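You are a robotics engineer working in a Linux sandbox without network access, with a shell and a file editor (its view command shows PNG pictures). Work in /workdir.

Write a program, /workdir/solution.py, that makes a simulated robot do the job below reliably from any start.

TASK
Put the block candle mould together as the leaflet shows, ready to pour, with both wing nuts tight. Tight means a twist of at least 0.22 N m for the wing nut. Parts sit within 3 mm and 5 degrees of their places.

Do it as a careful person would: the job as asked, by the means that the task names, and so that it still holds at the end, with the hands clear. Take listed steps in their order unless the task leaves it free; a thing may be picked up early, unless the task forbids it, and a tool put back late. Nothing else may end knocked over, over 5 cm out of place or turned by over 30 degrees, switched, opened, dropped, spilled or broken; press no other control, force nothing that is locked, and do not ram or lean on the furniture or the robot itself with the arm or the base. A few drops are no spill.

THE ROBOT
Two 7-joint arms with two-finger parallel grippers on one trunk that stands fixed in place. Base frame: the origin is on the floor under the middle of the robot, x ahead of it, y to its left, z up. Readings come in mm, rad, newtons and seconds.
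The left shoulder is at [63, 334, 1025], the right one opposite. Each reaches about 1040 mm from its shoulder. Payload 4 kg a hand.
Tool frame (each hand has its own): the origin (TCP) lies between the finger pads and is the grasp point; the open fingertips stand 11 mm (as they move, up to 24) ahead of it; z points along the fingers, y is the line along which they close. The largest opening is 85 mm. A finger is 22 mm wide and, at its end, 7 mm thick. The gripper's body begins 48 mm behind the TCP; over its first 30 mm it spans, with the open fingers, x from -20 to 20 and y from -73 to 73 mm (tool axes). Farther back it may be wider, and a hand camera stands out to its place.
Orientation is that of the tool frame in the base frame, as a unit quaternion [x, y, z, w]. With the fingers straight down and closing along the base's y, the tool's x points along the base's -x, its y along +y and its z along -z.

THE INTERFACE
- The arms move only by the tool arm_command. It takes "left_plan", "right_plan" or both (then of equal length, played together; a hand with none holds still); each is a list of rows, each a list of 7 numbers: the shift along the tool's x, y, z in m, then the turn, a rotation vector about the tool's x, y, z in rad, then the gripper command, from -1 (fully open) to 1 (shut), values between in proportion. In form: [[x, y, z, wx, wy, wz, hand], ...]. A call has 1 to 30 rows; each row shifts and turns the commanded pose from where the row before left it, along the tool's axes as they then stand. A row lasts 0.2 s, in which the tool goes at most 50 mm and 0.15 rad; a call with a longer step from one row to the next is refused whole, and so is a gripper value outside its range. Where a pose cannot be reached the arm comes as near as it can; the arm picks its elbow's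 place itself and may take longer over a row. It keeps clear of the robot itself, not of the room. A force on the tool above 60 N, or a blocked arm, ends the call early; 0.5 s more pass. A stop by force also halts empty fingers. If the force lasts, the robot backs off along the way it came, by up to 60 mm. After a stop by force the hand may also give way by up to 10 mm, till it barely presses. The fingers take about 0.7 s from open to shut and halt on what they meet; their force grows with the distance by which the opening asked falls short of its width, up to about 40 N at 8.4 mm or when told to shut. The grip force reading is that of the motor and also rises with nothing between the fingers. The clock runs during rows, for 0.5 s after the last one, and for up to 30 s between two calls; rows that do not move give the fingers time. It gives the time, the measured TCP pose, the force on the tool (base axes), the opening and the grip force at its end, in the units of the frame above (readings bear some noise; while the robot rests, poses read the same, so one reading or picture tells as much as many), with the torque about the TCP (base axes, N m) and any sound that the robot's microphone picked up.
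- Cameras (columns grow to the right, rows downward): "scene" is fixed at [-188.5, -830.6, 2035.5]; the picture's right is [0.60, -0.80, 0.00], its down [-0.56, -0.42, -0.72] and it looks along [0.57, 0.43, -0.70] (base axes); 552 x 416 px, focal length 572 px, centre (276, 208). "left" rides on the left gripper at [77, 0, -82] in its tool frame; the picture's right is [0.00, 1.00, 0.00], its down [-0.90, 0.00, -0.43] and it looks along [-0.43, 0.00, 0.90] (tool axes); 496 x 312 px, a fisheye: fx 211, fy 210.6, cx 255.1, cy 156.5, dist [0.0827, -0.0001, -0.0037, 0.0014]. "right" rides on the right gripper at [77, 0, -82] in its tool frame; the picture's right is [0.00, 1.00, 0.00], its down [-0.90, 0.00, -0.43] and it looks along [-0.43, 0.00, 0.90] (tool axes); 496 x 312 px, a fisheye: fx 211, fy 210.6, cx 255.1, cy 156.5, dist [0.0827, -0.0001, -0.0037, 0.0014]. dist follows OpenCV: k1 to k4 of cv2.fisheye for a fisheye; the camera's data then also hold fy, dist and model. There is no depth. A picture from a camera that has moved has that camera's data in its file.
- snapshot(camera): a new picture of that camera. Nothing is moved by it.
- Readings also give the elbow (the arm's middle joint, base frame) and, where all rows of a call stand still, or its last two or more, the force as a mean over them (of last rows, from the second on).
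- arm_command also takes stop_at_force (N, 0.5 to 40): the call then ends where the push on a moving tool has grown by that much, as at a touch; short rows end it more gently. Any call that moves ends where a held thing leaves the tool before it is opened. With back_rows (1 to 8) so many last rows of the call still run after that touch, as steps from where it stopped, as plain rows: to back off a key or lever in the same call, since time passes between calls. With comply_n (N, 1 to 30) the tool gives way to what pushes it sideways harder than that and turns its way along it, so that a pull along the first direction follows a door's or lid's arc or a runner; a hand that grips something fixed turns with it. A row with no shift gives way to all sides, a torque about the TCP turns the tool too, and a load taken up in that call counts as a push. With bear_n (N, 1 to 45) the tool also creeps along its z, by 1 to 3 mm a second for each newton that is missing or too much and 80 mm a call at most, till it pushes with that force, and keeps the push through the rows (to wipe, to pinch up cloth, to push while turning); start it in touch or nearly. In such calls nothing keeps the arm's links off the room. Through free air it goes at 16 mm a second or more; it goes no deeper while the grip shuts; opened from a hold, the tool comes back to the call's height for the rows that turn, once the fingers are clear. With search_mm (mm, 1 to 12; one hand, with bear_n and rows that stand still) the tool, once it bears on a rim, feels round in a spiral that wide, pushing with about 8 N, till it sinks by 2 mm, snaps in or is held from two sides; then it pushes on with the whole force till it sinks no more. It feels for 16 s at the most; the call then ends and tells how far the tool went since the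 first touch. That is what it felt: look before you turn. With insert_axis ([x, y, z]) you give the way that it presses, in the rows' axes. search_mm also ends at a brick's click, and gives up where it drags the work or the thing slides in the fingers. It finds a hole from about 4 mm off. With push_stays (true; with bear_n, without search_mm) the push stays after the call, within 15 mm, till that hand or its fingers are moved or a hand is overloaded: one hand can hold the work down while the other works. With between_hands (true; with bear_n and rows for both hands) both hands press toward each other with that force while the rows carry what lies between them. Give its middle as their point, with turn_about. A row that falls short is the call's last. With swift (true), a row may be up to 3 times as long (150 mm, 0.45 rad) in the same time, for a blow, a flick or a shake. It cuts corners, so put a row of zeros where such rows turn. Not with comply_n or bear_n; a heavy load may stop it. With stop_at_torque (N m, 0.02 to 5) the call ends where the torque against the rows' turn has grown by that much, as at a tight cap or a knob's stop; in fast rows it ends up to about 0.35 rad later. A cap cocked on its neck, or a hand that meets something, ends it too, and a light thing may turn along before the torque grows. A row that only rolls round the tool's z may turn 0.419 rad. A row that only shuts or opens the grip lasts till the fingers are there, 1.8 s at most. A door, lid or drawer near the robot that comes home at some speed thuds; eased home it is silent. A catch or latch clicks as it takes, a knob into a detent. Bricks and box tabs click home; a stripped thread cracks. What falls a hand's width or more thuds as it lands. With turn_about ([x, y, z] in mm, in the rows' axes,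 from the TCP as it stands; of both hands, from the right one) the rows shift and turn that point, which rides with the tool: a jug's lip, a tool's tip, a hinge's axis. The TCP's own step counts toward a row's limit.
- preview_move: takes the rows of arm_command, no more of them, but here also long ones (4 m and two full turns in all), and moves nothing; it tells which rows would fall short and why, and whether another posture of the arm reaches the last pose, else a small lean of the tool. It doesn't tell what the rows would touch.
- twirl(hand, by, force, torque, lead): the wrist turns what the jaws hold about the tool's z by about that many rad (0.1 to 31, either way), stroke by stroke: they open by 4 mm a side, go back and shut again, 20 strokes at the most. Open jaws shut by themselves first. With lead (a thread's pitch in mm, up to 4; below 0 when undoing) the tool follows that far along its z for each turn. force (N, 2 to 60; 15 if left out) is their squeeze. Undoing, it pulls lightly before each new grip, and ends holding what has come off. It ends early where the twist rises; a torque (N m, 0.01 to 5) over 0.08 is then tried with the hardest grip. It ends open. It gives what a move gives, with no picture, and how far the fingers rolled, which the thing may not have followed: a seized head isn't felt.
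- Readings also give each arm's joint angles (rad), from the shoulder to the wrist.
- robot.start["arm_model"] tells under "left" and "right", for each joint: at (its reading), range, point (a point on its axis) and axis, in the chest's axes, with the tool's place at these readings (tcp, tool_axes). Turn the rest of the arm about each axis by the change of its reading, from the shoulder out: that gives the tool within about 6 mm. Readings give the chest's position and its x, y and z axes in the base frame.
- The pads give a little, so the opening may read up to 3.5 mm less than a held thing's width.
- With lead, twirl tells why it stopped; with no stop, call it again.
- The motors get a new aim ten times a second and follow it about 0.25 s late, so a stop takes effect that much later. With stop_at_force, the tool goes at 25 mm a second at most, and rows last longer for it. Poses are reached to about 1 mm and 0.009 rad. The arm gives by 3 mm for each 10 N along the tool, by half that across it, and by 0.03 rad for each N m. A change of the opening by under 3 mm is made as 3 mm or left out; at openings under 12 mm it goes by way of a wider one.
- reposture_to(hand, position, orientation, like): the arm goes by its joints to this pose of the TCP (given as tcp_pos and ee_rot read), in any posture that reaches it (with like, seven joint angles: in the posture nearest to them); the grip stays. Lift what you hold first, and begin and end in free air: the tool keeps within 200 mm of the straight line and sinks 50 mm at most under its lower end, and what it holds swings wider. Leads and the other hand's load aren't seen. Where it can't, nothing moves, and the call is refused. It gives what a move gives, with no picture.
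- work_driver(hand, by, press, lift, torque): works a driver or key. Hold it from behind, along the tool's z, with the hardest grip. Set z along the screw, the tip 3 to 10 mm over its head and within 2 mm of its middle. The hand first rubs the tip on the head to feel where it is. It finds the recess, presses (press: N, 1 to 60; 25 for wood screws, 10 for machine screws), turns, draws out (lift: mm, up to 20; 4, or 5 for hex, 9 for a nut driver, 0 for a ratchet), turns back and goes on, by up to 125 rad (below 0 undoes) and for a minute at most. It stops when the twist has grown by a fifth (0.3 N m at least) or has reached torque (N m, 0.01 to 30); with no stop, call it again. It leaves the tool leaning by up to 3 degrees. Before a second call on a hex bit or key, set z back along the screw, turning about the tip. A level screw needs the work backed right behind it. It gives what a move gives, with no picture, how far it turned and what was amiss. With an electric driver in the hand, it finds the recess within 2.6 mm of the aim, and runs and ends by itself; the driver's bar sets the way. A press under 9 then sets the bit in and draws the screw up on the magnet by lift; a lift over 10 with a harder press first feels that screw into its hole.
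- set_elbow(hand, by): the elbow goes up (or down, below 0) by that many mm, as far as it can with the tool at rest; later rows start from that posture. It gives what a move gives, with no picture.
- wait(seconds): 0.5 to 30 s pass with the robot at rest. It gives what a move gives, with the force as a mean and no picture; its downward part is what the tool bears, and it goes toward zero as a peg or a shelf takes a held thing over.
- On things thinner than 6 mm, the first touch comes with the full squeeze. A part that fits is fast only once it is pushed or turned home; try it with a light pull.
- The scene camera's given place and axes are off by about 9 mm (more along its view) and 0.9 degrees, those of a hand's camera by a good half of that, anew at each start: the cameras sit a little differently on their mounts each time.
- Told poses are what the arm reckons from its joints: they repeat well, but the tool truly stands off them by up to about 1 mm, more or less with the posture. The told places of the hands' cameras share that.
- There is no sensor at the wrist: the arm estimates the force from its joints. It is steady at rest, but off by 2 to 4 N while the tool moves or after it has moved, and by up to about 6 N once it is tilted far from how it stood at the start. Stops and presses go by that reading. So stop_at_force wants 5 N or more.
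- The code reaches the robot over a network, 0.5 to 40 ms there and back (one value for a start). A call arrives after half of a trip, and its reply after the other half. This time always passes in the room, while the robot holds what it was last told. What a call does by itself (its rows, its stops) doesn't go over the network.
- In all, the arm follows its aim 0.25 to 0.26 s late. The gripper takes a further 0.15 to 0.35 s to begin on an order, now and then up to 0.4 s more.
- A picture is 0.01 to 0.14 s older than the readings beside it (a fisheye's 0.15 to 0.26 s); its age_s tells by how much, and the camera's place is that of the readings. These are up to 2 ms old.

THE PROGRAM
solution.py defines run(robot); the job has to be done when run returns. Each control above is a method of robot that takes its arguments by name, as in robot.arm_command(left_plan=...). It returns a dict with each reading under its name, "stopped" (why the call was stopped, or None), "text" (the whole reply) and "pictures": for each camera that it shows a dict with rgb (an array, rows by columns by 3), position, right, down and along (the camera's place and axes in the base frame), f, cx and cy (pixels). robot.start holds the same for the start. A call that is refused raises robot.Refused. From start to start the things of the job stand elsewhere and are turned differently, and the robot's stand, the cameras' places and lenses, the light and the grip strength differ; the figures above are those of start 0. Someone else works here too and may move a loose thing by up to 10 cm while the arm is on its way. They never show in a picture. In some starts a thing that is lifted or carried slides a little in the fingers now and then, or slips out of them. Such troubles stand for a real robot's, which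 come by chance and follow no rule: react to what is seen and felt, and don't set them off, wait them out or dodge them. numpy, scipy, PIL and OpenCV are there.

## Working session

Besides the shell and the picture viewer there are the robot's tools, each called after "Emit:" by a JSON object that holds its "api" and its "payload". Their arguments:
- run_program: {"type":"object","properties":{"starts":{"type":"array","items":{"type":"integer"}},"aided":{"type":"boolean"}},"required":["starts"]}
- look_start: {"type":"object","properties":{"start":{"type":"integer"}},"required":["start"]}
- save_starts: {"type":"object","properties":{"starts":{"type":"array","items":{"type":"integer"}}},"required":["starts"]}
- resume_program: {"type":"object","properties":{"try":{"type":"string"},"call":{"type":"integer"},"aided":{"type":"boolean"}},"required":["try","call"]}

Start 0 reads:
clock: 0.0
left_tcp_pos: [458.7, 33.4, 1162.0]
left_ee_rot: [0.001, 1.0, 0.0, 0.001]
left_force: [0.0, 0.0, 0.0]
left_ft_torque: [0.0, 0.0, 0.0]
left_grip_width: 85.1
left_grasp_force: 0.0
left_joint angles: [0.599, 0.473, -0.082, 0.871, 0.04, 1.799, 2.48]
left_elbow: [221.1, 227.0, 1400.1]
right_tcp_pos: [200.5, -645.7, 1214.6]
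right_ee_rot: [0.0, 1.0, 0.0, 0.0]
right_force: [0.0, 0.0, 0.0]
right_ft_torque: [0.0, 0.0, 0.0]
right_grip_width: 85.1
right_grasp_force: 0.0
right_joint angles: [-0.803, 0.094, 0.412, 1.223, -0.038, 1.831, -1.939]
right_elbow: [84.9, -364.0, 1442.9]
chest position: [-0.2, 0.0, 1024.8]
chest axes: [[1.0, -0.0004, 0.0], [0.0004, 1.0, 0.0], [0.0, 0.0, 1.0]]
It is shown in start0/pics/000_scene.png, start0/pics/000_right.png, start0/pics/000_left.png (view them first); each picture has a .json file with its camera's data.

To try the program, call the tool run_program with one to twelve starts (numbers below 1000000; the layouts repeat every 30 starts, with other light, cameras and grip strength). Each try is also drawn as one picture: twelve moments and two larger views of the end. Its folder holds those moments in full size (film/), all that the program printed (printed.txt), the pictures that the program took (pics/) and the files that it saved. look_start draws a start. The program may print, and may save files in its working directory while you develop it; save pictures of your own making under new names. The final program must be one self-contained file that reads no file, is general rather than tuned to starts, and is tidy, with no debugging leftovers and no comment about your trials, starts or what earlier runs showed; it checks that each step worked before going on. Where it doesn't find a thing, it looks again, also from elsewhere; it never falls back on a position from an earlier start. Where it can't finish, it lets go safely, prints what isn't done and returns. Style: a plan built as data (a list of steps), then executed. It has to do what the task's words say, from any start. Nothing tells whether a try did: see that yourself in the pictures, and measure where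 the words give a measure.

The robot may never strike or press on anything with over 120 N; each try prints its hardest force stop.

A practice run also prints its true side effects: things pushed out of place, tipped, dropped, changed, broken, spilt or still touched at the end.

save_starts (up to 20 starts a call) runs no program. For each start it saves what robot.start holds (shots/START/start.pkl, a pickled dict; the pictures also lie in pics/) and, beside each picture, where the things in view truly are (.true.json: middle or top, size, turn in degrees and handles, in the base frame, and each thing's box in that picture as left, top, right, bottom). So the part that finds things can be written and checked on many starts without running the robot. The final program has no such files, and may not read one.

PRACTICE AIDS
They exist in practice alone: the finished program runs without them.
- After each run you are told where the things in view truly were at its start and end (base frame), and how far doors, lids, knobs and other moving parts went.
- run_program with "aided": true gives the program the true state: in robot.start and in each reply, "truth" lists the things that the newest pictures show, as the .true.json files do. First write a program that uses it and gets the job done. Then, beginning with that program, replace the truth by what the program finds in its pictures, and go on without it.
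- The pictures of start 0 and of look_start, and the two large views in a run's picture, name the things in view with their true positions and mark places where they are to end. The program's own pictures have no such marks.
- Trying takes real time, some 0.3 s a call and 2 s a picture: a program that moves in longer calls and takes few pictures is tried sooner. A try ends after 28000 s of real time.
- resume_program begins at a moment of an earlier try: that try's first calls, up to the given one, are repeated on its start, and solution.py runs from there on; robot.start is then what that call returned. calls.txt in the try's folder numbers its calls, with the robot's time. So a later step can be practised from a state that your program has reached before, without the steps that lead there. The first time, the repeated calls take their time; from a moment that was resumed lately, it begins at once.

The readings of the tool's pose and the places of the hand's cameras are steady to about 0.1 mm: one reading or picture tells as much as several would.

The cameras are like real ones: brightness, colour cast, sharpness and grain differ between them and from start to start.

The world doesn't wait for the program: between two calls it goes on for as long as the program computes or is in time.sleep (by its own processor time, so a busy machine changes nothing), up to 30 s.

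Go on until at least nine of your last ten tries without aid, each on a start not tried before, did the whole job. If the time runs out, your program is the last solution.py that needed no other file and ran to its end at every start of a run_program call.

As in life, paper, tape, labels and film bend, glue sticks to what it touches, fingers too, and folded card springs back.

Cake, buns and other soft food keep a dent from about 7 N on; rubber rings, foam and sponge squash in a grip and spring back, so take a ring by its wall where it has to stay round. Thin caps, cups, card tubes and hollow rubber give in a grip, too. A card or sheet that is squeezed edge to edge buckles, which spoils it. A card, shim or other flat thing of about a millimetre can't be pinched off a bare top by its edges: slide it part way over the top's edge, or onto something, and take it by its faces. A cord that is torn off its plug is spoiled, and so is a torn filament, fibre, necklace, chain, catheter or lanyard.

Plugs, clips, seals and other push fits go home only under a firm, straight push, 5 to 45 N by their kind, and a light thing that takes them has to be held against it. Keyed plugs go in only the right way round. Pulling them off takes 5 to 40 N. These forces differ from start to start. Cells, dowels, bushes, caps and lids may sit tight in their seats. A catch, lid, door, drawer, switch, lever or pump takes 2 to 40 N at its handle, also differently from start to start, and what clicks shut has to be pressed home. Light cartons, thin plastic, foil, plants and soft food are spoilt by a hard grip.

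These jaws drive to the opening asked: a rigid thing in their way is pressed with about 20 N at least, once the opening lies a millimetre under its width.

```bash
cd /workdir; ls -laR . | head -50; cat start0/pics/*.json
```

```text
.:
total 16
drwxr-xr-x  4 agent agent 4096 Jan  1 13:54 .
drwxr-xr-x 22 root  root  4096 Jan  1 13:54 ..
drwxr-xr-x  2 agent agent 4096 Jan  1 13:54 pics
drwxr-xr-x  3 agent agent 4096 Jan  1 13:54 start0

./pics:
total 8
drwxr-xr-x 2 agent agent 4096 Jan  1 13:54 .
drwxr-xr-x 4 agent agent 4096 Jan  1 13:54 ..

./start0:
total 12
drwxr-xr-x 3 agent agent 4096 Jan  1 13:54 .
drwxr-xr-x 4 agent agent 4096 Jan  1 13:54 ..
drwxr-xr-x 2 agent agent 4096 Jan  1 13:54 pics

./start0/pics:
total 868
drwxr-xr-x 2 agent agent   4096 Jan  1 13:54 .
drwxr-xr-x 3 agent agent   4096 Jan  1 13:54 ..
-rw-r--r-- 1 agent agent    270 Jan  1  1970 000_left.json
-rw-r--r-- 1 agent agent 259296 Jan  1  1970 000_left.png
-rw-r--r-- 1 agent agent    273 Jan  1  1970 000_right.json
-rw-r--r-- 1 agent agent 222761 Jan  1  1970 000_right.png
-rw-r--r-- 1 agent agent    198 Jan  1  1970 000_scene.json
-rw-r--r-- 1 agent agent 377083 Jan  1  1970 000_scene.png
{"position": [383.0, 33.8, 1242.4], "right": [0.0019, 1.0, 0.0006], "down": [0.9017, -0.0019, 0.4323], "along": [0.4323, -0.0003, -0.9017], "f": 211.0, "cx": 255.1, "cy": 156.5, "fy": 210.6, "dist": [0.0827, -0.0001, -0.0037, 0.0014], "model": "fisheye", "age_s": 0.213}{"position": [124.1, -645.1, 1296.6], "right": [0.0008, 1.0, -0.0005], "down": [0.9027, -0.0006, 0.4304], "along": [0.4304, -0.0008, -0.9027], "f": 211.0, "cx": 255.1, "cy": 156.5, "fy": 210.6, "dist": [0.0827, -0.0001, -0.0037, 0.0014], "model": "fisheye", "age_s": 0.191}{"position": [-188.5, -830.6, 2035.5], "right": [0.6004, -0.7997, 0.0], "down":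 [-0.5583, -0.4192, -0.7159], "along": [0.5725, 0.4298, -0.6982], "f": 571.5, "cx": 276.0, "cy": 208.0, "age_s": 0.027}
```

View /workdir/start0/pics/000_scene.png

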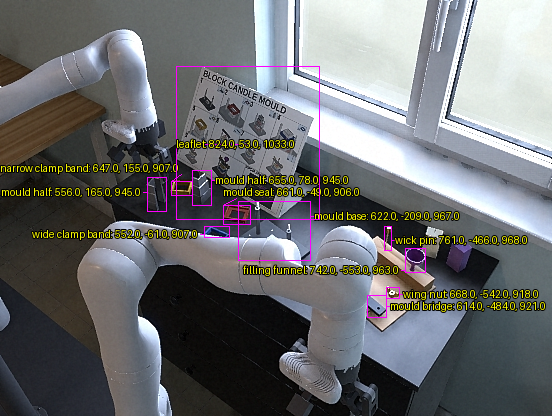

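View /workdir/start0/pics/000_left.png

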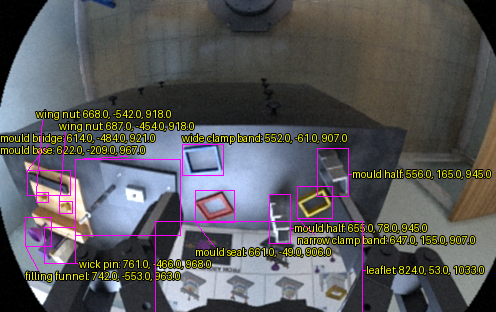

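View /workdir/start0/pics/000_right.png

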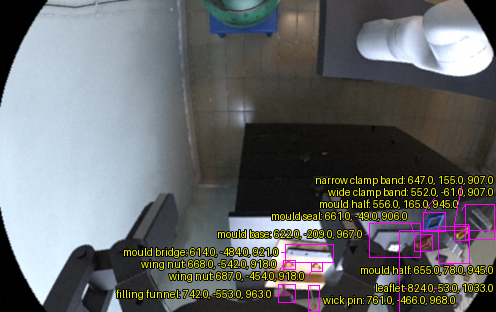

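Emit:
{"api": "save_starts", "payload": {"starts": [0,1,2,3,4,5,6,7,8,9,10,11,12,13,14,15,16,17,18,19]}}

```text
shots/0: start.pkl, pics/000_scene.true.json, pics/000_right.true.json, pics/000_left.true.json
shots/1: start.pkl, pics/000_scene.true.json, pics/000_right.true.json, pics/000_left.true.json
shots/2: start.pkl, pics/000_scene.true.json, pics/000_right.true.json, pics/000_left.true.json
shots/3: start.pkl, pics/000_scene.true.json, pics/000_right.true.json, pics/000_left.true.json
shots/4: start.pkl, pics/000_scene.true.json, pics/000_right.true.json, pics/000_left.true.json
shots/5: start.pkl, pics/000_scene.true.json, pics/000_right.true.json, pics/000_left.true.json
shots/6: start.pkl, pics/000_scene.true.json, pics/000_right.true.json, pics/000_left.true.json
shots/7: start.pkl, pics/000_scene.true.json, pics/000_right.true.json, pics/000_left.true.json
shots/8: start.pkl, pics/000_scene.true.json, pics/000_right.true.json, pics/000_left.true.json
shots/9: start.pkl, pics/000_scene.true.json, pics/000_right.true.json, pics/000_left.true.json
shots/10: start.pkl, pics/000_scene.true.json, pics/000_right.true.json, pics/000_left.true.json
shots/11: start.pkl, pics/000_scene.true.json, pics/000_right.true.json, pics/000_left.true.json
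shots/12: start.pkl, pics/000_scene.true.json, pics/000_right.true.json, pics/000_left.true.json
shots/13: start.pkl, pics/000_scene.true.json, pics/000_right.true.json, pics/000_left.true.json
shots/14: start.pkl, pics/000_scene.true.json, pics/000_right.true.json, pics/000_left.true.json
shots/15: start.pkl, pics/000_scene.true.json, pics/000_right.true.json, pics/000_left.true.json
shots/16: start.pkl, pics/000_scene.true.json, pics/000_right.true.json, pics/000_left.true.json
shots/17: start.pkl, pics/000_scene.true.json, pics/000_right.true.json, pics/000_left.true.json
shots/18: start.pkl, pics/000_scene.true.json, pics/000_right.true.json, pics/000_left.true.json
shots/19: start.pkl, pics/000_scene.true.json, pics/000_right.true.json, pics/000_left.true.json
```

```bash
cd /workdir; nproc; free -g; python3 -c "import cv2, scipy, numpy, sys; print(cv2.__version__, scipy.__version__, numpy.__version__, sys.version)"; pip list 2>/dev/null | head -80
```

```text
2
               total        used        free      shared  buff/cache   available
Mem:               3           0           3           0           0           3
Swap:              0           0           0
4.12.0 1.16.1 2.3.5 3.13.15 (main, Aug  5 2026, 12:25:43) [GCC 15.3.0]
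```

```bash
cd /workdir; ls shots/0 shots/0/pics; cat shots/0/pics/000_scene.true.json; echo; cat shots/0/pics/000_left.true.json; python3 -c "
import pickle
d=pickle.load(open('shots/0/start.pkl','rb'))
for k,v in d.items():
    if k=='pictures':
        for c,p in v.items(): print(c,{a:(b if a!='rgb' else b.shape) for a,b in p.items()})
    else: print(k,v)
"; which gcc g++ cc; python3 -c "import matplotlib" ; python3 -c "import torch"; python3 -c "import sklearn"; python3 -c "import numba"; python3 -c "import skimage"
```

```text
shots/0:
pics
start.pkl

shots/0/pics:
000_left.json
000_left.png
000_left.true.json
000_right.json
000_right.png
000_right.true.json
000_scene.json
000_scene.png
000_scene.true.json
{"time_s": 0.0, "things": [{"name": "mould base", "centre": [622.0, -209.0, 967.0], "size": [170.0, 110.0, 133.0], "yaw": -99.0, "tilt": 0, "foot_top_z": [900.0, 1033.0], "box": [238, 201, 310, 260]}, {"name": "mould seal", "centre": [661.0, -49.0, 906.0], "size": [64.0, 54.0, 12.0], "yaw": -66.0, "tilt": 0, "foot_top_z": [900.0, 912.0], "box": [223, 205, 250, 224]}, {"name": "mould half", "centre": [655.0, 78.0, 945.0], "size": [28.0, 47.0, 90.0], "yaw": -83.0, "tilt": 0, "foot_top_z": [900.0, 990.0], "box": [192, 170, 211, 205]}, {"name": "mould half", "centre": [556.0, 165.0, 945.0], "size": [28.0, 47.0, 90.0], "yaw": 103.0, "tilt": 0, "foot_top_z": [900.0, 990.0], "box": [147, 177, 166, 211]}, {"name": "wide clamp band", "centre": [552.0, -61.0, 907.0], "size": [62.0, 52.0, 14.0], "yaw": -83.0, "tilt": 0, "foot_top_z": [900.0, 914.0], "box": [204, 226, 229, 237]}, {"name": "narrow clamp band", "centre": [647.0, 155.0, 907.0], "size": [56.0, 46.0, 14.0], "yaw": -57.0, "tilt": 0, "foot_top_z": [900.0, 914.0], "box": [171, 181, 192, 195]}, {"name": "mould bridge",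 "centre": [614.0, -484.0, 921.0], "size": [144.0, 24.0, 10.0], "yaw": -102.0, "tilt": 0, "foot_top_z": [916.0, 926.0], "box": [367, 295, 386, 317]}, {"name": "wick pin", "centre": [761.0, -466.0, 968.0], "size": [11.0, 11.0, 113.0], "yaw": -102.0, "tilt": 1, "foot_top_z": [912.0, 1025.0], "box": [384, 226, 391, 250]}, {"name": "filling funnel", "centre": [742.0, -553.0, 963.0], "size": [44.0, 44.0, 67.0], "yaw": -102.0, "tilt": 0, "foot_top_z": [930.0, 997.0], "box": [405, 248, 425, 272]}, {"name": "wing nut", "centre": [687.0, -454.0, 918.0], "size": [36.0, 14.0, 21.0], "yaw": -110.0, "tilt": 0, "foot_top_z": [908.0, 929.0]}, {"name": "wing nut", "centre": [668.0, -542.0, 918.0], "size": [36.0, 14.0, 21.0], "yaw": -94.0, "tilt": 0, "foot_top_z": [908.0, 929.0], "box": [386, 287, 399, 298]}, {"name": "leaflet", "centre": [824.0, 53.0, 1033.0], "size": [420.0, 193.0, 265.0], "yaw": -93.0, "tilt": 0, "foot_top_z": [900.0, 1165.0], "box": [176, 66, 319, 219]}]}
{"time_s": 0.0, "things": [{"name": "mould base", "centre": [622.0, -209.0, 967.0], "size": [170.0, 110.0, 133.0], "yaw": -99.0, "tilt": 0, "foot_top_z": [900.0, 1033.0], "box": [75, 159, 180, 235]}, {"name": "mould seal", "centre": [661.0, -49.0, 906.0], "size": [64.0, 54.0, 12.0], "yaw": -66.0, "tilt": 0, "foot_top_z": [900.0, 912.0], "box": [195, 190, 234, 222]}, {"name": "mould half", "centre": [655.0, 78.0, 945.0], "size": [28.0, 47.0, 90.0], "yaw": -83.0, "tilt": 0, "foot_top_z": [900.0, 990.0], "box": [269, 194, 290, 243]}, {"name": "mould half", "centre": [556.0, 165.0, 945.0], "size": [28.0, 47.0, 90.0], "yaw": 103.0, "tilt": 0, "foot_top_z": [900.0, 990.0], "box": [317, 148, 348, 196]}, {"name": "wide clamp band", "centre": [552.0, -61.0, 907.0], "size": [62.0, 52.0, 14.0], "yaw": -83.0, "tilt": 0, "foot_top_z":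 [900.0, 914.0], "box": [182, 144, 223, 175]}, {"name": "narrow clamp band", "centre": [647.0, 155.0, 907.0], "size": [56.0, 46.0, 14.0], "yaw": -57.0, "tilt": 0, "foot_top_z": [900.0, 914.0], "box": [297, 186, 332, 218]}, {"name": "mould bridge", "centre": [614.0, -484.0, 921.0], "size": [144.0, 24.0, 10.0], "yaw": -102.0, "tilt": 0, "foot_top_z": [916.0, 926.0], "box": [27, 170, 70, 195]}, {"name": "wick pin", "centre": [761.0, -466.0, 968.0], "size": [11.0, 11.0, 113.0], "yaw": -102.0, "tilt": 1, "foot_top_z": [912.0, 1025.0], "box": [44, 227, 75, 263]}, {"name": "filling funnel", "centre": [742.0, -553.0, 963.0], "size": [44.0, 44.0, 67.0], "yaw": -102.0, "tilt": 0, "foot_top_z": [930.0, 997.0], "box": [25, 217, 51, 246]}, {"name": "wing nut", "centre": [687.0, -454.0, 918.0], "size": [36.0, 14.0, 21.0], "yaw": -110.0, "tilt": 0, "foot_top_z": [908.0, 929.0], "box": [59, 201, 72, 213]}, {"name": "wing nut", "centre": [668.0, -542.0, 918.0], "size": [36.0, 14.0, 21.0], "yaw": -94.0, "tilt": 0, "foot_top_z": [908.0, 929.0], "box": [36, 192, 48, 202]}, {"name": "leaflet", "centre": [824.0, 53.0, 1033.0], "size": [420.0, 193.0, 265.0], "yaw": -93.0, "tilt": 0, "foot_top_z": [900.0, 1165.0], "box": [155, 221, 362, 316]}]}stopped None
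text clock: 0.0
left_tcp_pos: [458.7, 33.4, 1162.0]
left_ee_rot: [0.001, 1.0, 0.0, 0.001]
left_force: [0.0, 0.0, 0.0]
left_ft_torque: [0.0, 0.0, 0.0]
left_grip_width: 85.1
left_grasp_force: 0.0
left_joint angles: [0.599, 0.473, -0.082, 0.871, 0.04, 1.799, 2.48]
left_elbow: [221.1, 227.0, 1400.1]
right_tcp_pos: [200.5, -645.7, 1214.6]
right_ee_rot: [0.0, 1.0, 0.0, 0.0]
right_force: [0.0, 0.0, 0.0]
right_ft_torque: [0.0, 0.0, 0.0]
right_grip_width: 85.1
right_grasp_force: 0.0
right_joint angles: [-0.803, 0.094, 0.412, 1.223, -0.038, 1.831, -1.939]
right_elbow: [84.9, -364.0, 1442.9]
chest position: [-0.2, 0.0, 1024.8]
chest axes: [[1.0, -0.0004, 0.0], [0.0004, 1.0, 0.0], [0.0, 0.0, 1.0]]
clock 0.0
left_tcp_pos [458.7, 33.4, 1162.0]
left_ee_rot [0.001, 1.0, 0.0, 0.001]
left_force [0.0, 0.0, 0.0]
left_ft_torque [0.0, 0.0, 0.0]
left_grip_width 85.1
left_grasp_force 0.0
left_joint angles [0.599, 0.473, -0.082, 0.871, 0.04, 1.799, 2.48]
left_elbow [221.1, 227.0, 1400.1]
right_tcp_pos [200.5, -645.7, 1214.6]
right_ee_rot [0.0, 1.0, 0.0, 0.0]
right_force [0.0, 0.0, 0.0]
right_ft_torque [0.0, 0.0, 0.0]
right_grip_width 85.1
right_grasp_force 0.0
right_joint angles [-0.803, 0.094, 0.412, 1.223, -0.038, 1.831, -1.939]
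right_elbow [84.9, -364.0, 1442.9]
chest position [-0.2, 0.0, 1024.8]
chest axes [[1.0, -0.0004, 0.0], [0.0004, 1.0, 0.0], [0.0, 0.0, 1.0]]
scene {'position': array([-188.5, -830.6, 2035.5]), 'right': array([ 0.6004, -0.7997,  0.    ]), 'down': array([-0.5583, -0.4192, -0.7159]), 'along': array([ 0.5725,  0.4298, -0.6982]), 'f': 571.5, 'cx': 276.0, 'cy': 208.0, 'age_s': 0.027, 'rgb': (416, 552, 3)}
right {'position': array([ 124.1, -645.1, 1296.6]), 'right': array([ 8.e-04,  1.e+00, -5.e-04]), 'down': array([ 9.027e-01, -6.000e-04,  4.304e-01]), 'along': array([ 4.304e-01, -8.000e-04, -9.027e-01]), 'f': 211.0, 'cx': 255.1, 'cy': 156.5, 'fy': 210.6, 'dist': array([ 0.0827, -0.0001, -0.0037,  0.0014]), 'model': 'fisheye', 'age_s': 0.191, 'rgb': (312, 496, 3)}
left {'position': array([ 383. ,   33.8, 1242.4]), 'right': array([1.9e-03, 1.0e+00, 6.0e-04]), 'down': array([ 0.9017, -0.0019,  0.4323]), 'along': array([ 4.323e-01, -3.000e-04, -9.017e-01]), 'f': 211.0, 'cx': 255.1, 'cy': 156.5, 'fy': 210.6, 'dist': array([ 0.0827, -0.0001, -0.0037,  0.0014]), 'model': 'fisheye', 'age_s': 0.213, 'rgb': (312, 496, 3)}
arm_model {'left': {'at': [0.59812, 0.47229, -0.08168, 0.87005, 0.03979, 1.79943, 2.48081], 'range': [[-3.05433, 3.05433], [-2.19911, 2.19911], [-3.05433, 3.05433], [0.03491, 2.53073], [-3.05433, 3.05433], [-2.04204, 2.04204], [-3.05433, 3.05433]], 'point': [[60.0, 330.0, -128.4], [63.0, 334.4, 0.0], [145.7, 285.8, 187.4], [220.8, 226.9, 374.9], [376.9, 97.2, 422.6], [458.2, 33.6, 446.7], [458.4, 33.6, 279.3]], 'axis': [[0.0, 0.0, -1.0], [0.5631, 0.8264, 0.0], [0.3759, -0.2561, 0.8905], [0.6212, 0.7828, -0.0371], [0.768, -0.5987, 0.2276], [0.6145, 0.7889, 0.0017], [0.0018, 0.0007, -1.0]], 'slides': [False, False, False, False, False, False, False], 'tcp': [458.6, 33.7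, 137.2], 'tool_axes': [[-1.0, 0.001, -0.0018], [0.001, 1.0, 0.0007], [0.0018, 0.0007, -1.0]]}, 'right': {'at': [-0.80215, 0.09442, 0.4119, 1.22382, -0.0391, 1.83102, -1.93906], 'range': [[-3.05433, 3.05433], [-2.19911, 2.19911], [-3.05433, 3.05433], [0.03491, 2.53073], [-3.05433, 3.05433], [-2.04204, 2.04204], [-3.05433, 3.05433]], 'point': [[60.0, -330.0, -128.4], [56.1, -333.7, 0.0], [65.3, -352.4, 209.4], [85.1, -364.4, 418.6], [163.6, -550.1, 472.0], [200.6, -645.5, 499.3], [200.8, -645.5, 331.9]], 'axis': [[0.0, 0.0, 1.0], [0.7188, 0.6952, 0.0], [-0.0655, 0.0677, -0.9956], [0.9358, 0.3505, -0.0377], [-0.348, 0.9015, -0.2574], [0.9329, 0.3601, 0.0], [0.0, 0.0001, 1.0]], 'slides': [False, False, False, False, False, False, False], 'tcp': [200.8, -645.5, 189.8], 'tool_axes': [[-1.0, -0.0001, 0.0], [-0.0001, 1.0, -0.0001], [0.0, -0.0001, -1.0]]}}which: no gcc in (/usr/local/sbin:/usr/local/bin:/usr/sbin:/usr/bin:/sbin:/bin)
which: no g++ in (/usr/local/sbin:/usr/local/bin:/usr/sbin:/usr/bin:/sbin:/bin)
which: no cc in (/usr/local/sbin:/usr/local/bin:/usr/sbin:/usr/bin:/sbin:/bin)
Traceback (most recent call last):
  File "<string>", line 1, in <module>
    import matplotlib
ModuleNotFoundError: No module named 'matplotlib'
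Traceback (most recent call last):
  File "<string>", line 1, in <module>
    import torch
ModuleNotFoundError: No module named 'torch'
Traceback (most recent call last):
  File "<string>", line 1, in <module>
    import sklearn
ModuleNotFoundError: No module named 'sklearn'
Traceback (most recent call last):
  File "<string>", line 1, in <module>
    import numba
ModuleNotFoundError: No module named 'numba'
Traceback (most recent call last):
  File "<string>", line 1, in <module>
    import skimage
ModuleNotFoundError: No module named 'skimage'
```

Emit:
{"api": "save_starts", "payload": {"starts": [20,21,22,23,24,25,26,27,28,29]}}

```text
shots/20: start.pkl, pics/000_scene.true.json, pics/000_right.true.json, pics/000_left.true.json
shots/21: start.pkl, pics/000_scene.true.json, pics/000_right.true.json, pics/000_left.true.json
shots/22: start.pkl, pics/000_scene.true.json, pics/000_right.true.json, pics/000_left.true.json
shots/23: start.pkl, pics/000_scene.true.json, pics/000_right.true.json, pics/000_left.true.json
shots/24: start.pkl, pics/000_scene.true.json, pics/000_right.true.json, pics/000_left.true.json
shots/25: start.pkl, pics/000_scene.true.json, pics/000_right.true.json, pics/000_left.true.json
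shots/26: start.pkl, pics/000_scene.true.json, pics/000_right.true.json, pics/000_left.true.json
shots/27: start.pkl, pics/000_scene.true.json, pics/000_right.true.json, pics/000_left.true.json
shots/28: start.pkl, pics/000_scene.true.json, pics/000_right.true.json, pics/000_left.true.json
shots/29: start.pkl, pics/000_scene.true.json, pics/000_right.true.json, pics/000_left.true.json
```

```bash
cd /workdir; mkdir -p dev view; cat > dev/summ.py <<'E'
import json,pickle,glob
for s in range(30):
    th={}
    for c in ['scene','left','right']:
        for t in json.load(open(f'shots/{s}/pics/000_{c}.true.json'))['things']:
            th[(t['name'],tuple(t['centre']))]=t
    d=pickle.load(open(f'shots/{s}/start.pkl','rb'))
    print('---',s,d['left_tcp_pos'],d['right_tcp_pos'],d['chest position'],d['left_ee_rot'],d['right_ee_rot'])
    if s<8:
      for k in sorted(th):
        t=th[k];print('   ',t['name'],t['centre'],t['size'],t['yaw'],t['tilt'],t['foot_top_z'])
E
python3 dev/summ.py
python3 -c "
import cv2,numpy as np
for k in range(3):
    ims=[cv2.imread(f'shots/{s}/pics/000_scene.png') for s in range(k*9,k*9+9)]
    cv2.imwrite(f'view/sc{k}.png',np.vstack([np.hstack(ims[i*3:i*3+3]) for i in range(3)]))
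"
```

```text
--- 0 [458.7, 33.4, 1162.0] [200.5, -645.7, 1214.6] [-0.2, 0.0, 1024.8] [0.001, 1.0, 0.0, 0.001] [0.0, 1.0, 0.0, 0.0]
    filling funnel [742.0, -553.0, 963.0] [44.0, 44.0, 67.0] -102.0 0 [930.0, 997.0]
    leaflet [824.0, 53.0, 1033.0] [420.0, 193.0, 265.0] -93.0 0 [900.0, 1165.0]
    mould base [622.0, -209.0, 967.0] [170.0, 110.0, 133.0] -99.0 0 [900.0, 1033.0]
    mould bridge [614.0, -484.0, 921.0] [144.0, 24.0, 10.0] -102.0 0 [916.0, 926.0]
    mould half [556.0, 165.0, 945.0] [28.0, 47.0, 90.0] 103.0 0 [900.0, 990.0]
    mould half [655.0, 78.0, 945.0] [28.0, 47.0, 90.0] -83.0 0 [900.0, 990.0]
    mould seal [661.0, -49.0, 906.0] [64.0, 54.0, 12.0] -66.0 0 [900.0, 912.0]
    narrow clamp band [647.0, 155.0, 907.0] [56.0, 46.0, 14.0] -57.0 0 [900.0, 914.0]
    wick pin [761.0, -466.0, 968.0] [11.0, 11.0, 113.0] -102.0 1 [912.0, 1025.0]
    wide clamp band [552.0, -61.0, 907.0] [62.0, 52.0, 14.0] -83.0 0 [900.0, 914.0]
    wing nut [668.0, -542.0, 918.0] [36.0, 14.0, 21.0] -94.0 0 [908.0, 929.0]
    wing nut [687.0, -454.0, 918.0] [36.0, 14.0, 21.0] -110.0 0 [908.0, 929.0]
--- 1 [459.7, -3.6, 1190.1] [347.2, -418.4, 1198.2] [0.1, -0.1, 1024.8] [0.001, 1.0, -0.003, 0.0] [0.001, 1.0, 0.0, 0.0]
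    filling funnel [698.0, -554.0, 963.0] [44.0, 44.0, 67.0] -111.0 0 [930.0, 997.0]
    fittings rack [647.0, -491.0, 922.0] [200.0, 200.0, 44.0] -111.0 0 [900.0, 944.0]
    leaflet [820.0, 89.0, 1033.0] [420.0, 193.0, 265.0] -87.0 0 [900.0, 1165.0]
    mould base [612.0, -222.0, 967.0] [170.0, 110.0, 133.0] -79.0 0 [900.0, 1033.0]
    mould bridge [582.0, -466.0, 921.0] [144.0, 24.0, 10.0] -111.0 0 [916.0, 926.0]
    mould half [665.0, 23.0, 945.0] [28.0, 47.0, 90.0] -100.0 0 [900.0, 990.0]
    mould half [672.0, 144.0, 945.0] [28.0, 47.0, 90.0] 91.0 0 [900.0, 990.0]
    mould seal [637.0, -79.0, 906.0] [64.0, 54.0, 12.0] -93.0 0 [900.0, 912.0]
    narrow clamp band [573.0, 58.0, 907.0] [56.0, 46.0, 14.0] -89.0 0 [900.0, 914.0]
    wick pin [730.0, -470.0, 968.0] [11.0, 11.0, 113.0] -111.0 1 [912.0, 1025.0]
    wide clamp band [536.0, -67.0, 907.0] [62.0, 52.0, 14.0] -98.0 0 [900.0, 914.0]
    wing nut [627.0, -532.0, 918.0] [36.0, 14.0, 21.0] -103.0 0 [908.0, 929.0]
    wing nut [659.0, -447.0, 918.0] [36.0, 14.0, 21.0] -119.0 0 [908.0, 929.0]
--- 2 [376.2, 0.4, 1239.7] [345.3, -419.1, 1223.1] [0.0, -0.0, 1024.8] [0.0, 1.0, -0.001, 0.0] [0.0, 1.0, 0.0, 0.001]
    filling funnel [680.0, -524.0, 963.0] [44.0, 44.0, 67.0] -92.0 0 [930.0, 997.0]
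    fittings rack [612.0, -481.0, 922.0] [200.0, 200.0, 44.0] -92.0 0 [900.0, 944.0]
    mould base [696.0, -237.0, 967.0] [170.0, 110.0, 133.0] -80.0 0 [900.0, 1033.0]
    mould bridge [542.0, -478.0, 921.0] [144.0, 24.0, 10.0] -92.0 0 [916.0, 926.0]
    mould half [649.0, 165.0, 945.0] [28.0, 47.0, 90.0] 74.0 0 [900.0, 990.0]
    mould half [650.0, 65.0, 945.0] [28.0, 47.0, 90.0] -110.0 0 [900.0, 990.0]
    mould seal [555.0, -159.0, 906.0] [64.0, 54.0, 12.0] -88.0 0 [900.0, 912.0]
    narrow clamp band [563.0, 122.0, 907.0] [56.0, 46.0, 14.0] -65.0 0 [900.0, 914.0]
    wick pin [683.0, -434.0, 968.0] [11.0, 11.0, 113.0] -92.0 1 [912.0, 1025.0]
    wide clamp band [565.0, -32.0, 907.0] [62.0, 52.0, 14.0] -89.0 0 [900.0, 914.0]
    wing nut [605.0, -526.0, 918.0] [36.0, 14.0, 21.0] -84.0 0 [908.0, 929.0]
    wing nut [608.0, -436.0, 918.0] [36.0, 14.0, 21.0] -100.0 0 [908.0, 929.0]
--- 3 [375.6, -15.6, 1236.6] [327.3, -322.9, 1224.5] [-0.0, -0.1, 1025.0] [0.001, 1.0, 0.0, 0.001] [0.001, 1.0, 0.0, 0.0]
    filling funnel [725.0, -553.0, 963.0] [44.0, 44.0, 67.0] -103.0 0 [930.0, 997.0]
    mould base [646.0, -240.0, 967.0] [170.0, 110.0, 133.0] -89.0 0 [900.0, 1033.0]
    mould bridge [598.0, -482.0, 921.0] [144.0, 24.0, 10.0] -103.0 0 [916.0, 926.0]
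    mould half [656.0, 66.0, 945.0] [28.0, 47.0, 90.0] -61.0 0 [900.0, 990.0]
    mould half [662.0, 150.0, 945.0] [28.0, 47.0, 90.0] 115.0 0 [900.0, 990.0]
    mould seal [678.0, -69.0, 906.0] [64.0, 54.0, 12.0] -97.0 0 [900.0, 912.0]
    narrow clamp band [569.0, 11.0, 907.0] [56.0, 46.0, 14.0] -63.0 0 [900.0, 914.0]
    wick pin [745.0, -466.0, 968.0] [11.0, 11.0, 113.0] -103.0 1 [912.0, 1025.0]
    wide clamp band [561.0, -98.0, 907.0] [62.0, 52.0, 14.0] -123.0 0 [900.0, 914.0]
    wing nut [651.0, -541.0, 918.0] [36.0, 14.0, 21.0] -95.0 0 [908.0, 929.0]
    wing nut [671.0, -453.0, 918.0] [36.0, 14.0, 21.0] -111.0 0 [908.0, 929.0]
--- 4 [459.4, 23.5, 1190.4] [288.9, -240.5, 1241.6] [0.0, 0.1, 1024.7] [0.001, 1.0, 0.0, 0.0] [0.001, 1.0, 0.001, 0.001]
    filling funnel [717.0, -497.0, 963.0] [44.0, 44.0, 67.0] -91.0 0 [930.0, 997.0]
    leaflet [826.0, 54.0, 1033.0] [420.0, 193.0, 265.0] -90.0 0 [900.0, 1165.0]
    mould base [617.0, -214.0, 967.0] [170.0, 110.0, 133.0] -74.0 0 [900.0, 1033.0]
    mould bridge [577.0, -455.0, 921.0] [144.0, 24.0, 10.0] -91.0 0 [916.0, 926.0]
    mould half [569.0, 157.0, 945.0] [28.0, 47.0, 90.0] 102.0 0 [900.0, 990.0]
    mould half [683.0, 57.0, 945.0] [28.0, 47.0, 90.0] -67.0 0 [900.0, 990.0]
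    mould seal [665.0, -46.0, 906.0] [64.0, 54.0, 12.0] -88.0 0 [900.0, 912.0]
    narrow clamp band [558.0, 77.0, 907.0] [56.0, 46.0, 14.0] -73.0 0 [900.0, 914.0]
    wick pin [717.0, -407.0, 968.0] [11.0, 11.0, 113.0] -91.0 1 [912.0, 1025.0]
    wide clamp band [571.0, -14.0, 907.0] [62.0, 52.0, 14.0] -107.0 0 [900.0, 914.0]
    wing nut [641.0, -501.0, 918.0] [36.0, 14.0, 21.0] -83.0 0 [908.0, 929.0]
    wing nut [643.0, -411.0, 918.0] [36.0, 14.0, 21.0] -99.0 0 [908.0, 929.0]
--- 5 [459.0, 22.9, 1178.5] [427.7, -524.2, 1123.4] [-0.2, -0.1, 1024.7] [0.001, 1.0, -0.001, 0.001] [0.001, 1.0, 0.0, -0.002]
    filling funnel [787.0, -497.0, 963.0] [44.0, 44.0, 67.0] -92.0 0 [930.0, 997.0]
    fittings rack [719.0, -455.0, 922.0] [200.0, 200.0, 44.0] -92.0 0 [900.0, 944.0]
    leaflet [832.0, 82.0, 1033.0] [420.0, 193.0, 265.0] -90.0 0 [900.0, 1165.0]
    mould base [660.0, -236.0, 967.0] [170.0, 110.0, 133.0] -83.0 0 [900.0, 1033.0]
    mould bridge [649.0, -453.0, 921.0] [144.0, 24.0, 10.0] -92.0 0 [916.0, 926.0]
    mould half [635.0, 72.0, 945.0] [28.0, 47.0, 90.0] -81.0 0 [900.0, 990.0]
    mould half [667.0, 129.0, 945.0] [28.0, 47.0, 90.0] 116.0 0 [900.0, 990.0]
    mould seal [615.0, -81.0, 906.0] [64.0, 54.0, 12.0] -90.0 0 [900.0, 912.0]
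    narrow clamp band [532.0, 91.0, 907.0] [56.0, 46.0, 14.0] -84.0 0 [900.0, 914.0]
    wick pin [790.0, -407.0, 968.0] [11.0, 11.0, 113.0] -92.0 1 [912.0, 1025.0]
    wide clamp band [540.0, -43.0, 907.0] [62.0, 52.0, 14.0] -83.0 0 [900.0, 914.0]
    wing nut [712.0, -500.0, 918.0] [36.0, 14.0, 21.0] -84.0 0 [908.0, 929.0]
    wing nut [715.0, -410.0, 918.0] [36.0, 14.0, 21.0] -100.0 0 [908.0, 929.0]
--- 6 [373.9, -35.4, 1123.5] [350.1, -415.2, 1190.2] [-0.1, -0.3, 1024.9] [0.001, 1.0, 0.0, -0.001] [0.0, 1.0, 0.0, 0.0]
    filling funnel [696.0, -509.0, 963.0] [44.0, 44.0, 67.0] -97.0 0 [930.0, 997.0]
    fittings rack [632.0, -460.0, 922.0] [200.0, 200.0, 44.0] -97.0 0 [900.0, 944.0]
    mould base [625.0, -223.0, 967.0] [170.0, 110.0, 133.0] -89.0 0 [900.0, 1033.0]
    mould bridge [562.0, -452.0, 921.0] [144.0, 24.0, 10.0] -97.0 0 [916.0, 926.0]
    mould half [560.0, 163.0, 945.0] [28.0, 47.0, 90.0] 75.0 0 [900.0, 990.0]
    mould half [639.0, 52.0, 945.0] [28.0, 47.0, 90.0] -83.0 0 [900.0, 990.0]
    mould seal [640.0, -73.0, 906.0] [64.0, 54.0, 12.0] -89.0 0 [900.0, 912.0]
    narrow clamp band [556.0, 86.0, 907.0] [56.0, 46.0, 14.0] -109.0 0 [900.0, 914.0]
    wick pin [707.0, -420.0, 968.0] [11.0, 11.0, 113.0] -97.0 1 [912.0, 1025.0]
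    wide clamp band [566.0, -76.0, 907.0] [62.0, 52.0, 14.0] -80.0 0 [900.0, 914.0]
    wing nut [621.0, -505.0, 918.0] [36.0, 14.0, 21.0] -89.0 0 [908.0, 929.0]
    wing nut [632.0, -415.0, 918.0] [36.0, 14.0, 21.0] -105.0 0 [908.0, 929.0]
--- 7 [376.1, -5.6, 1239.8] [341.1, -423.0, 1223.5] [0.2, -0.1, 1024.9] [0.001, 1.0, -0.001, 0.0] [0.0, 1.0, 0.0, 0.0]
    filling funnel [759.0, -483.0, 963.0] [44.0, 44.0, 67.0] -66.0 0 [930.0, 997.0]
    mould base [654.0, -232.0, 967.0] [170.0, 110.0, 133.0] -81.0 0 [900.0, 1033.0]
    mould bridge [615.0, -504.0, 921.0] [144.0, 24.0, 10.0] -66.0 0 [916.0, 926.0]
    mould half [573.0, 168.0, 945.0] [28.0, 47.0, 90.0] 96.0 0 [900.0, 990.0]
    mould half [651.0, 60.0, 945.0] [28.0, 47.0, 90.0] -89.0 0 [900.0, 990.0]
    mould seal [620.0, -86.0, 906.0] [64.0, 54.0, 12.0] -74.0 0 [900.0, 912.0]
    narrow clamp band [673.0, 125.0, 907.0] [56.0, 46.0, 14.0] -68.0 0 [900.0, 914.0]
    wick pin [722.0, -401.0, 968.0] [11.0, 11.0, 113.0] -66.0 1 [912.0, 1025.0]
    wide clamp band [544.0, 9.0, 907.0] [62.0, 52.0, 14.0] -88.0 0 [900.0, 914.0]
    wing nut [656.0, -436.0, 918.0] [36.0, 14.0, 21.0] -74.0 0 [908.0, 929.0]
    wing nut [693.0, -518.0, 918.0] [36.0, 14.0, 21.0] -58.0 0 [908.0, 929.0]
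--- 8 [459.9, 4.2, 1185.9] [392.6, -488.1, 1158.7] [-0.1, 0.1, 1024.8] [0.0, 1.0, -0.001, 0.001] [0.0, 1.0, 0.0, 0.0]
--- 9 [391.2, 443.8, 1124.6] [357.8, -462.2, 1170.9] [-0.1, -0.1, 1024.8] [0.0, 1.0, 0.0, 0.001] [0.0, 1.0, 0.0, 0.0]
--- 10 [374.2, 38.5, 1249.8] [411.6, -442.5, 1178.5] [0.0, -0.1, 1024.8] [0.0, 1.0, 0.0, -0.001] [0.0, 1.0, 0.0, 0.001]
--- 11 [375.7, -20.6, 1124.0] [322.0, -328.5, 1217.3] [0.0, 0.3, 1024.8] [0.0, 1.0, 0.0, 0.0] [0.0, 1.0, 0.0, 0.0]
--- 12 [459.5, 26.8, 1189.4] [346.8, -302.3, 1160.2] [-0.1, 0.1, 1024.8] [0.0, 1.0, -0.001, 0.001] [0.001, 1.0, 0.0, 0.0]
--- 13 [459.9, -14.1, 1182.8] [417.5, -412.8, 1171.2] [0.2, 0.1, 1024.7] [0.001, 1.0, -0.001, 0.001] [0.001, 1.0, 0.0, 0.0]
--- 14 [376.3, 14.6, 1238.1] [346.0, -302.7, 1203.5] [-0.1, -0.0, 1024.7] [0.0, 1.0, 0.0, 0.0] [0.002, 1.0, -0.001, 0.002]
--- 15 [459.9, 1.1, 1171.3] [330.7, -431.0, 1199.2] [0.1, 0.0, 1024.8] [0.001, 1.0, -0.001, 0.0] [0.002, 1.0, 0.0, 0.002]
--- 16 [459.6, 9.0, 1211.1] [398.6, -474.9, 1124.1] [0.1, -0.1, 1024.8] [0.0, 1.0, 0.0, 0.001] [0.0, 1.0, 0.0, 0.0]
--- 17 [373.7, -41.1, 1124.6] [344.3, -304.7, 1231.2] [-0.1, 0.1, 1024.7] [0.0, 1.0, -0.001, 0.0] [0.0, 1.0, 0.0, 0.0]
--- 18 [458.6, 32.0, 1209.7] [388.9, -379.6, 1176.7] [-0.1, -0.1, 1024.8] [0.001, 1.0, 0.0, -0.001] [0.001, 1.0, 0.0, 0.0]
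--- 19 [459.3, -22.7, 1145.0] [343.6, -305.8, 1222.0] [-0.3, -0.1, 1024.8] [0.001, 1.0, 0.0, 0.0] [0.001, 1.0, 0.0, 0.0]
--- 20 [457.2, -51.5, 1159.0] [339.5, -424.4, 1175.7] [0.2, 0.1, 1024.8] [0.001, 1.0, 0.001, 0.0] [0.0, 1.0, -0.001, 0.001]
--- 21 [374.8, 29.0, 1227.0] [339.5, -309.9, 1230.0] [-0.1, -0.1, 1024.9] [0.001, 1.0, -0.001, 0.0] [0.0, 1.0, 0.001, -0.001]
--- 22 [459.8, 13.2, 1177.6] [344.6, -304.1, 1214.5] [-0.1, 0.1, 1024.9] [0.0, 1.0, 0.0, 0.0] [-0.002, 1.0, 0.001, -0.001]
--- 23 [457.1, -51.7, 1173.2] [393.2, -375.9, 1152.7] [0.1, 0.0, 1024.6] [-0.001, 1.0, 0.0, 0.0] [0.001, 1.0, 0.0, 0.0]
--- 24 [387.3, 454.2, 1123.8] [324.9, -325.5, 1193.0] [0.1, -0.1, 1024.8] [0.0, 1.0, 0.0, 0.0] [0.0, 1.0, 0.002, 0.002]
--- 25 [374.0, -44.1, 1124.1] [378.4, -390.0, 1185.8] [0.1, -0.1, 1024.9] [0.001, 1.0, 0.0, 0.001] [0.001, 1.0, 0.0, 0.0]
--- 26 [375.1, -26.6, 1123.8] [368.4, -399.6, 1177.3] [-0.0, 0.0, 1024.8] [0.001, 1.0, -0.001, 0.0] [0.002, 1.0, 0.0, 0.0]
--- 27 [459.5, 11.2, 1193.2] [318.5, -330.9, 1231.6] [0.1, -0.0, 1024.9] [0.0, 1.0, -0.001, 0.001] [0.0, 1.0, 0.0, 0.001]
--- 28 [459.6, 10.0, 1145.8] [367.6, -400.0, 1157.7] [-0.0, 0.1, 1024.9] [0.0, 1.0, -0.001, 0.0] [0.0, 1.0, 0.0, 0.0]
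--- 29 [459.5, 3.8, 1212.4] [369.8, -460.2, 1180.3] [0.0, 0.0, 1024.7] [0.0, 1.0, -0.004, 0.004] [0.001, 1.0, 0.0, 0.002]
```

View /workdir/view/sc0.png

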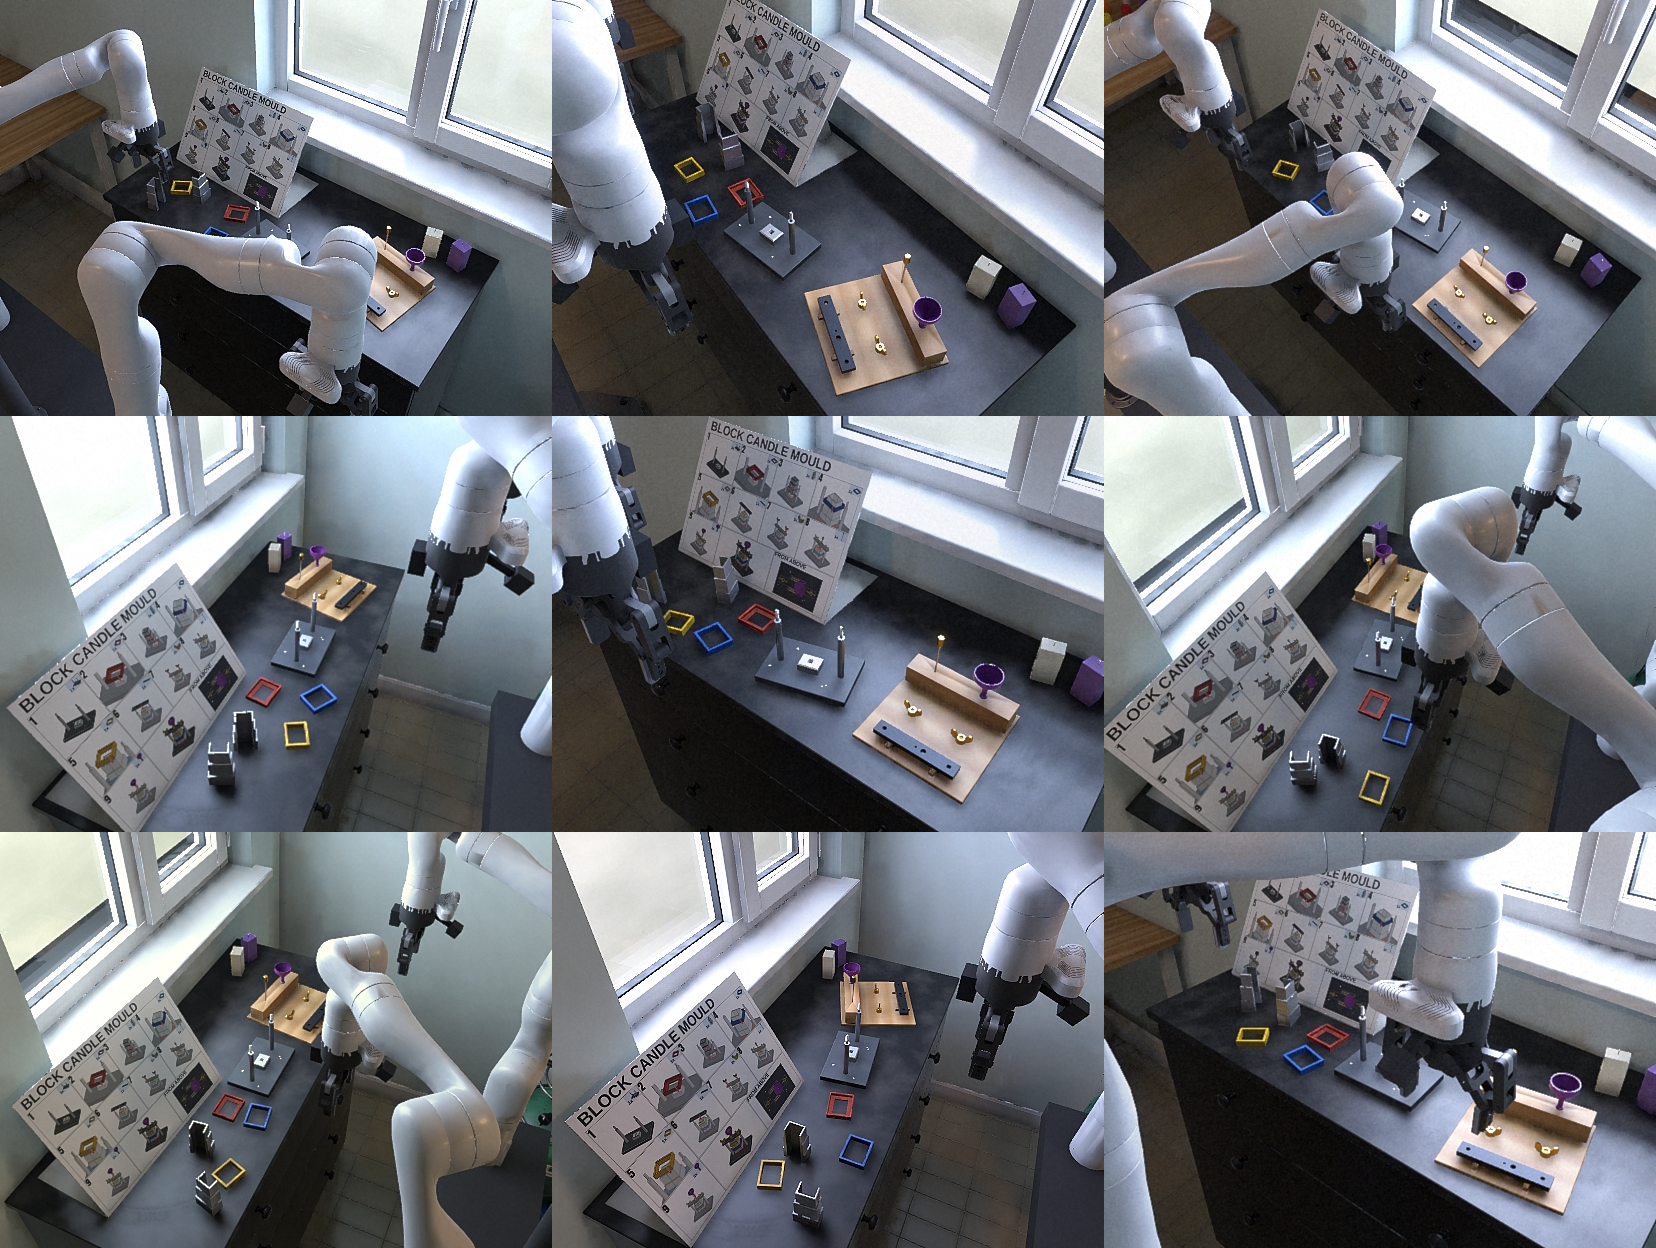

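Emit:
{"api": "look_start", "payload": {"start": 4}}

```text
clock: 0.0
left_tcp_pos: [459.4, 23.5, 1190.4]
left_ee_rot: [0.001, 1.0, 0.0, 0.0]
left_force: [0.0, 0.0, 0.0]
left_ft_torque: [0.0, 0.0, 0.0]
left_grip_width: 85.1
left_grasp_force: 0.1
left_joint angles: [0.63, 0.52, -0.056, 0.695, 0.03, 1.927, 2.475]
left_elbow: [232.1, 210.7, 1390.2]
right_tcp_pos: [288.9, -240.5, 1241.6]
right_ee_rot: [0.001, 1.0, 0.001, 0.001]
right_force: [0.0, 0.0, 0.0]
right_ft_torque: [0.0, 0.0, 0.0]
right_grip_width: 85.1
right_grasp_force: 0.1
right_joint angles: [1.388, -0.209, 0.737, 1.356, 0.15, 1.936, 2.534]
right_elbow: [51.0, -413.0, 1437.1]
chest position: [0.0, 0.1, 1024.7]
chest axes: [[1.0, -0.0004, 0.0], [0.0004, 1.0, 0.0], [0.0, 0.0, 1.0]]
pictures: runs/003_start4/pics/000_scene.png, runs/003_start4/pics/000_right.png, runs/003_start4/pics/000_left.png
```

```bash
cd /workdir; cat > dev/summ2.py <<'E'
import json,pickle,glob,collections
import numpy as np
A=collections.defaultdict(list)
for s in range(30):
    th={}
    for c in ['scene','left','right']:
        for t in json.load(open(f'shots/{s}/pics/000_{c}.true.json'))['things']:
            th[(t['name'],tuple(t['centre']))]=t
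    for k in sorted(th):
        t=th[k]; y=t['yaw']
        n=t['name']
        if n=='mould half': n+=' +' if y>0 else ' -'
        A[n].append(t['centre']+t['size']+[y,t['tilt']])
for k,v in A.items():
    v=np.array(v); print(k,len(v),'\n  ',v.min(0),'\n  ',v.max(0))
E
python3 dev/summ2.py
python3 -c "
import cv2,numpy as np
im=cv2.imread('shots/4/pics/000_scene.png')[0:220,110:330]
cv2.imwrite('view/a.png',cv2.resize(im,None,fx=5,fy=5,interpolation=cv2.INTER_CUBIC))
"
```

```text
filling funnel 30 
   [ 680. -556.  963.   44.   44.   67. -111.    0.] 
   [ 787. -447.  963.   44.   44.   67.  -66.    0.]
leaflet 17 
   [ 804.   -8. 1033.  420.  193.  265.  -93.    0.] 
   [ 832.  102. 1033.  420.  193.  265.  -86.    0.]
mould base 30 
   [ 612. -240.  967.  170.  110.  133. -107.    0.] 
   [ 706. -197.  967.  170.  110.  133.  -71.    0.]
mould bridge 30 
   [ 542. -504.  921.  144.   24.   10. -111.    0.] 
   [ 649. -403.  921.  144.   24.   10.  -66.    0.]
mould half + 30 
   [555.  98. 945.  28.  47.  90.  67.   0.] 
   [679. 172. 945.  28.  47.  90. 125.   0.]
mould half - 30 
   [ 625.   21.  945.   28.   47.   90. -110.    0.] 
   [685.  82. 945.  28.  47.  90. -61.   0.]
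mould seal 30 
   [ 536. -177.  906.   64.   54.   12. -120.    0.] 
   [766. -16. 906.  64.  54.  12. -66.   0.]
narrow clamp band 30 
   [ 532.   11.  907.   56.   46.   14. -120.    0.] 
   [673. 155. 907.  56.  46.  14. -51.   0.]
wick pin 30 
   [ 683. -470.  968.   11.   11.  113. -111.    1.] 
   [ 790. -358.  968.   11.   11.  113.  -66.    1.]
wide clamp band 30 
   [ 536.  -98.  907.   62.   52.   14. -124.    0.] 
   [571.   9. 907.  62.  52.  14. -77.   0.]
wing nut 60 
   [ 605. -542.  918.   36.   14.   21. -119.    0.] 
   [ 715. -360.  918.   36.   14.   21.  -58.    0.]
fittings rack 17 
   [ 612. -498.  922.  200.  200.   44. -111.    0.] 
   [ 719. -405.  922.  200.  200.   44.  -70.    0.]
```

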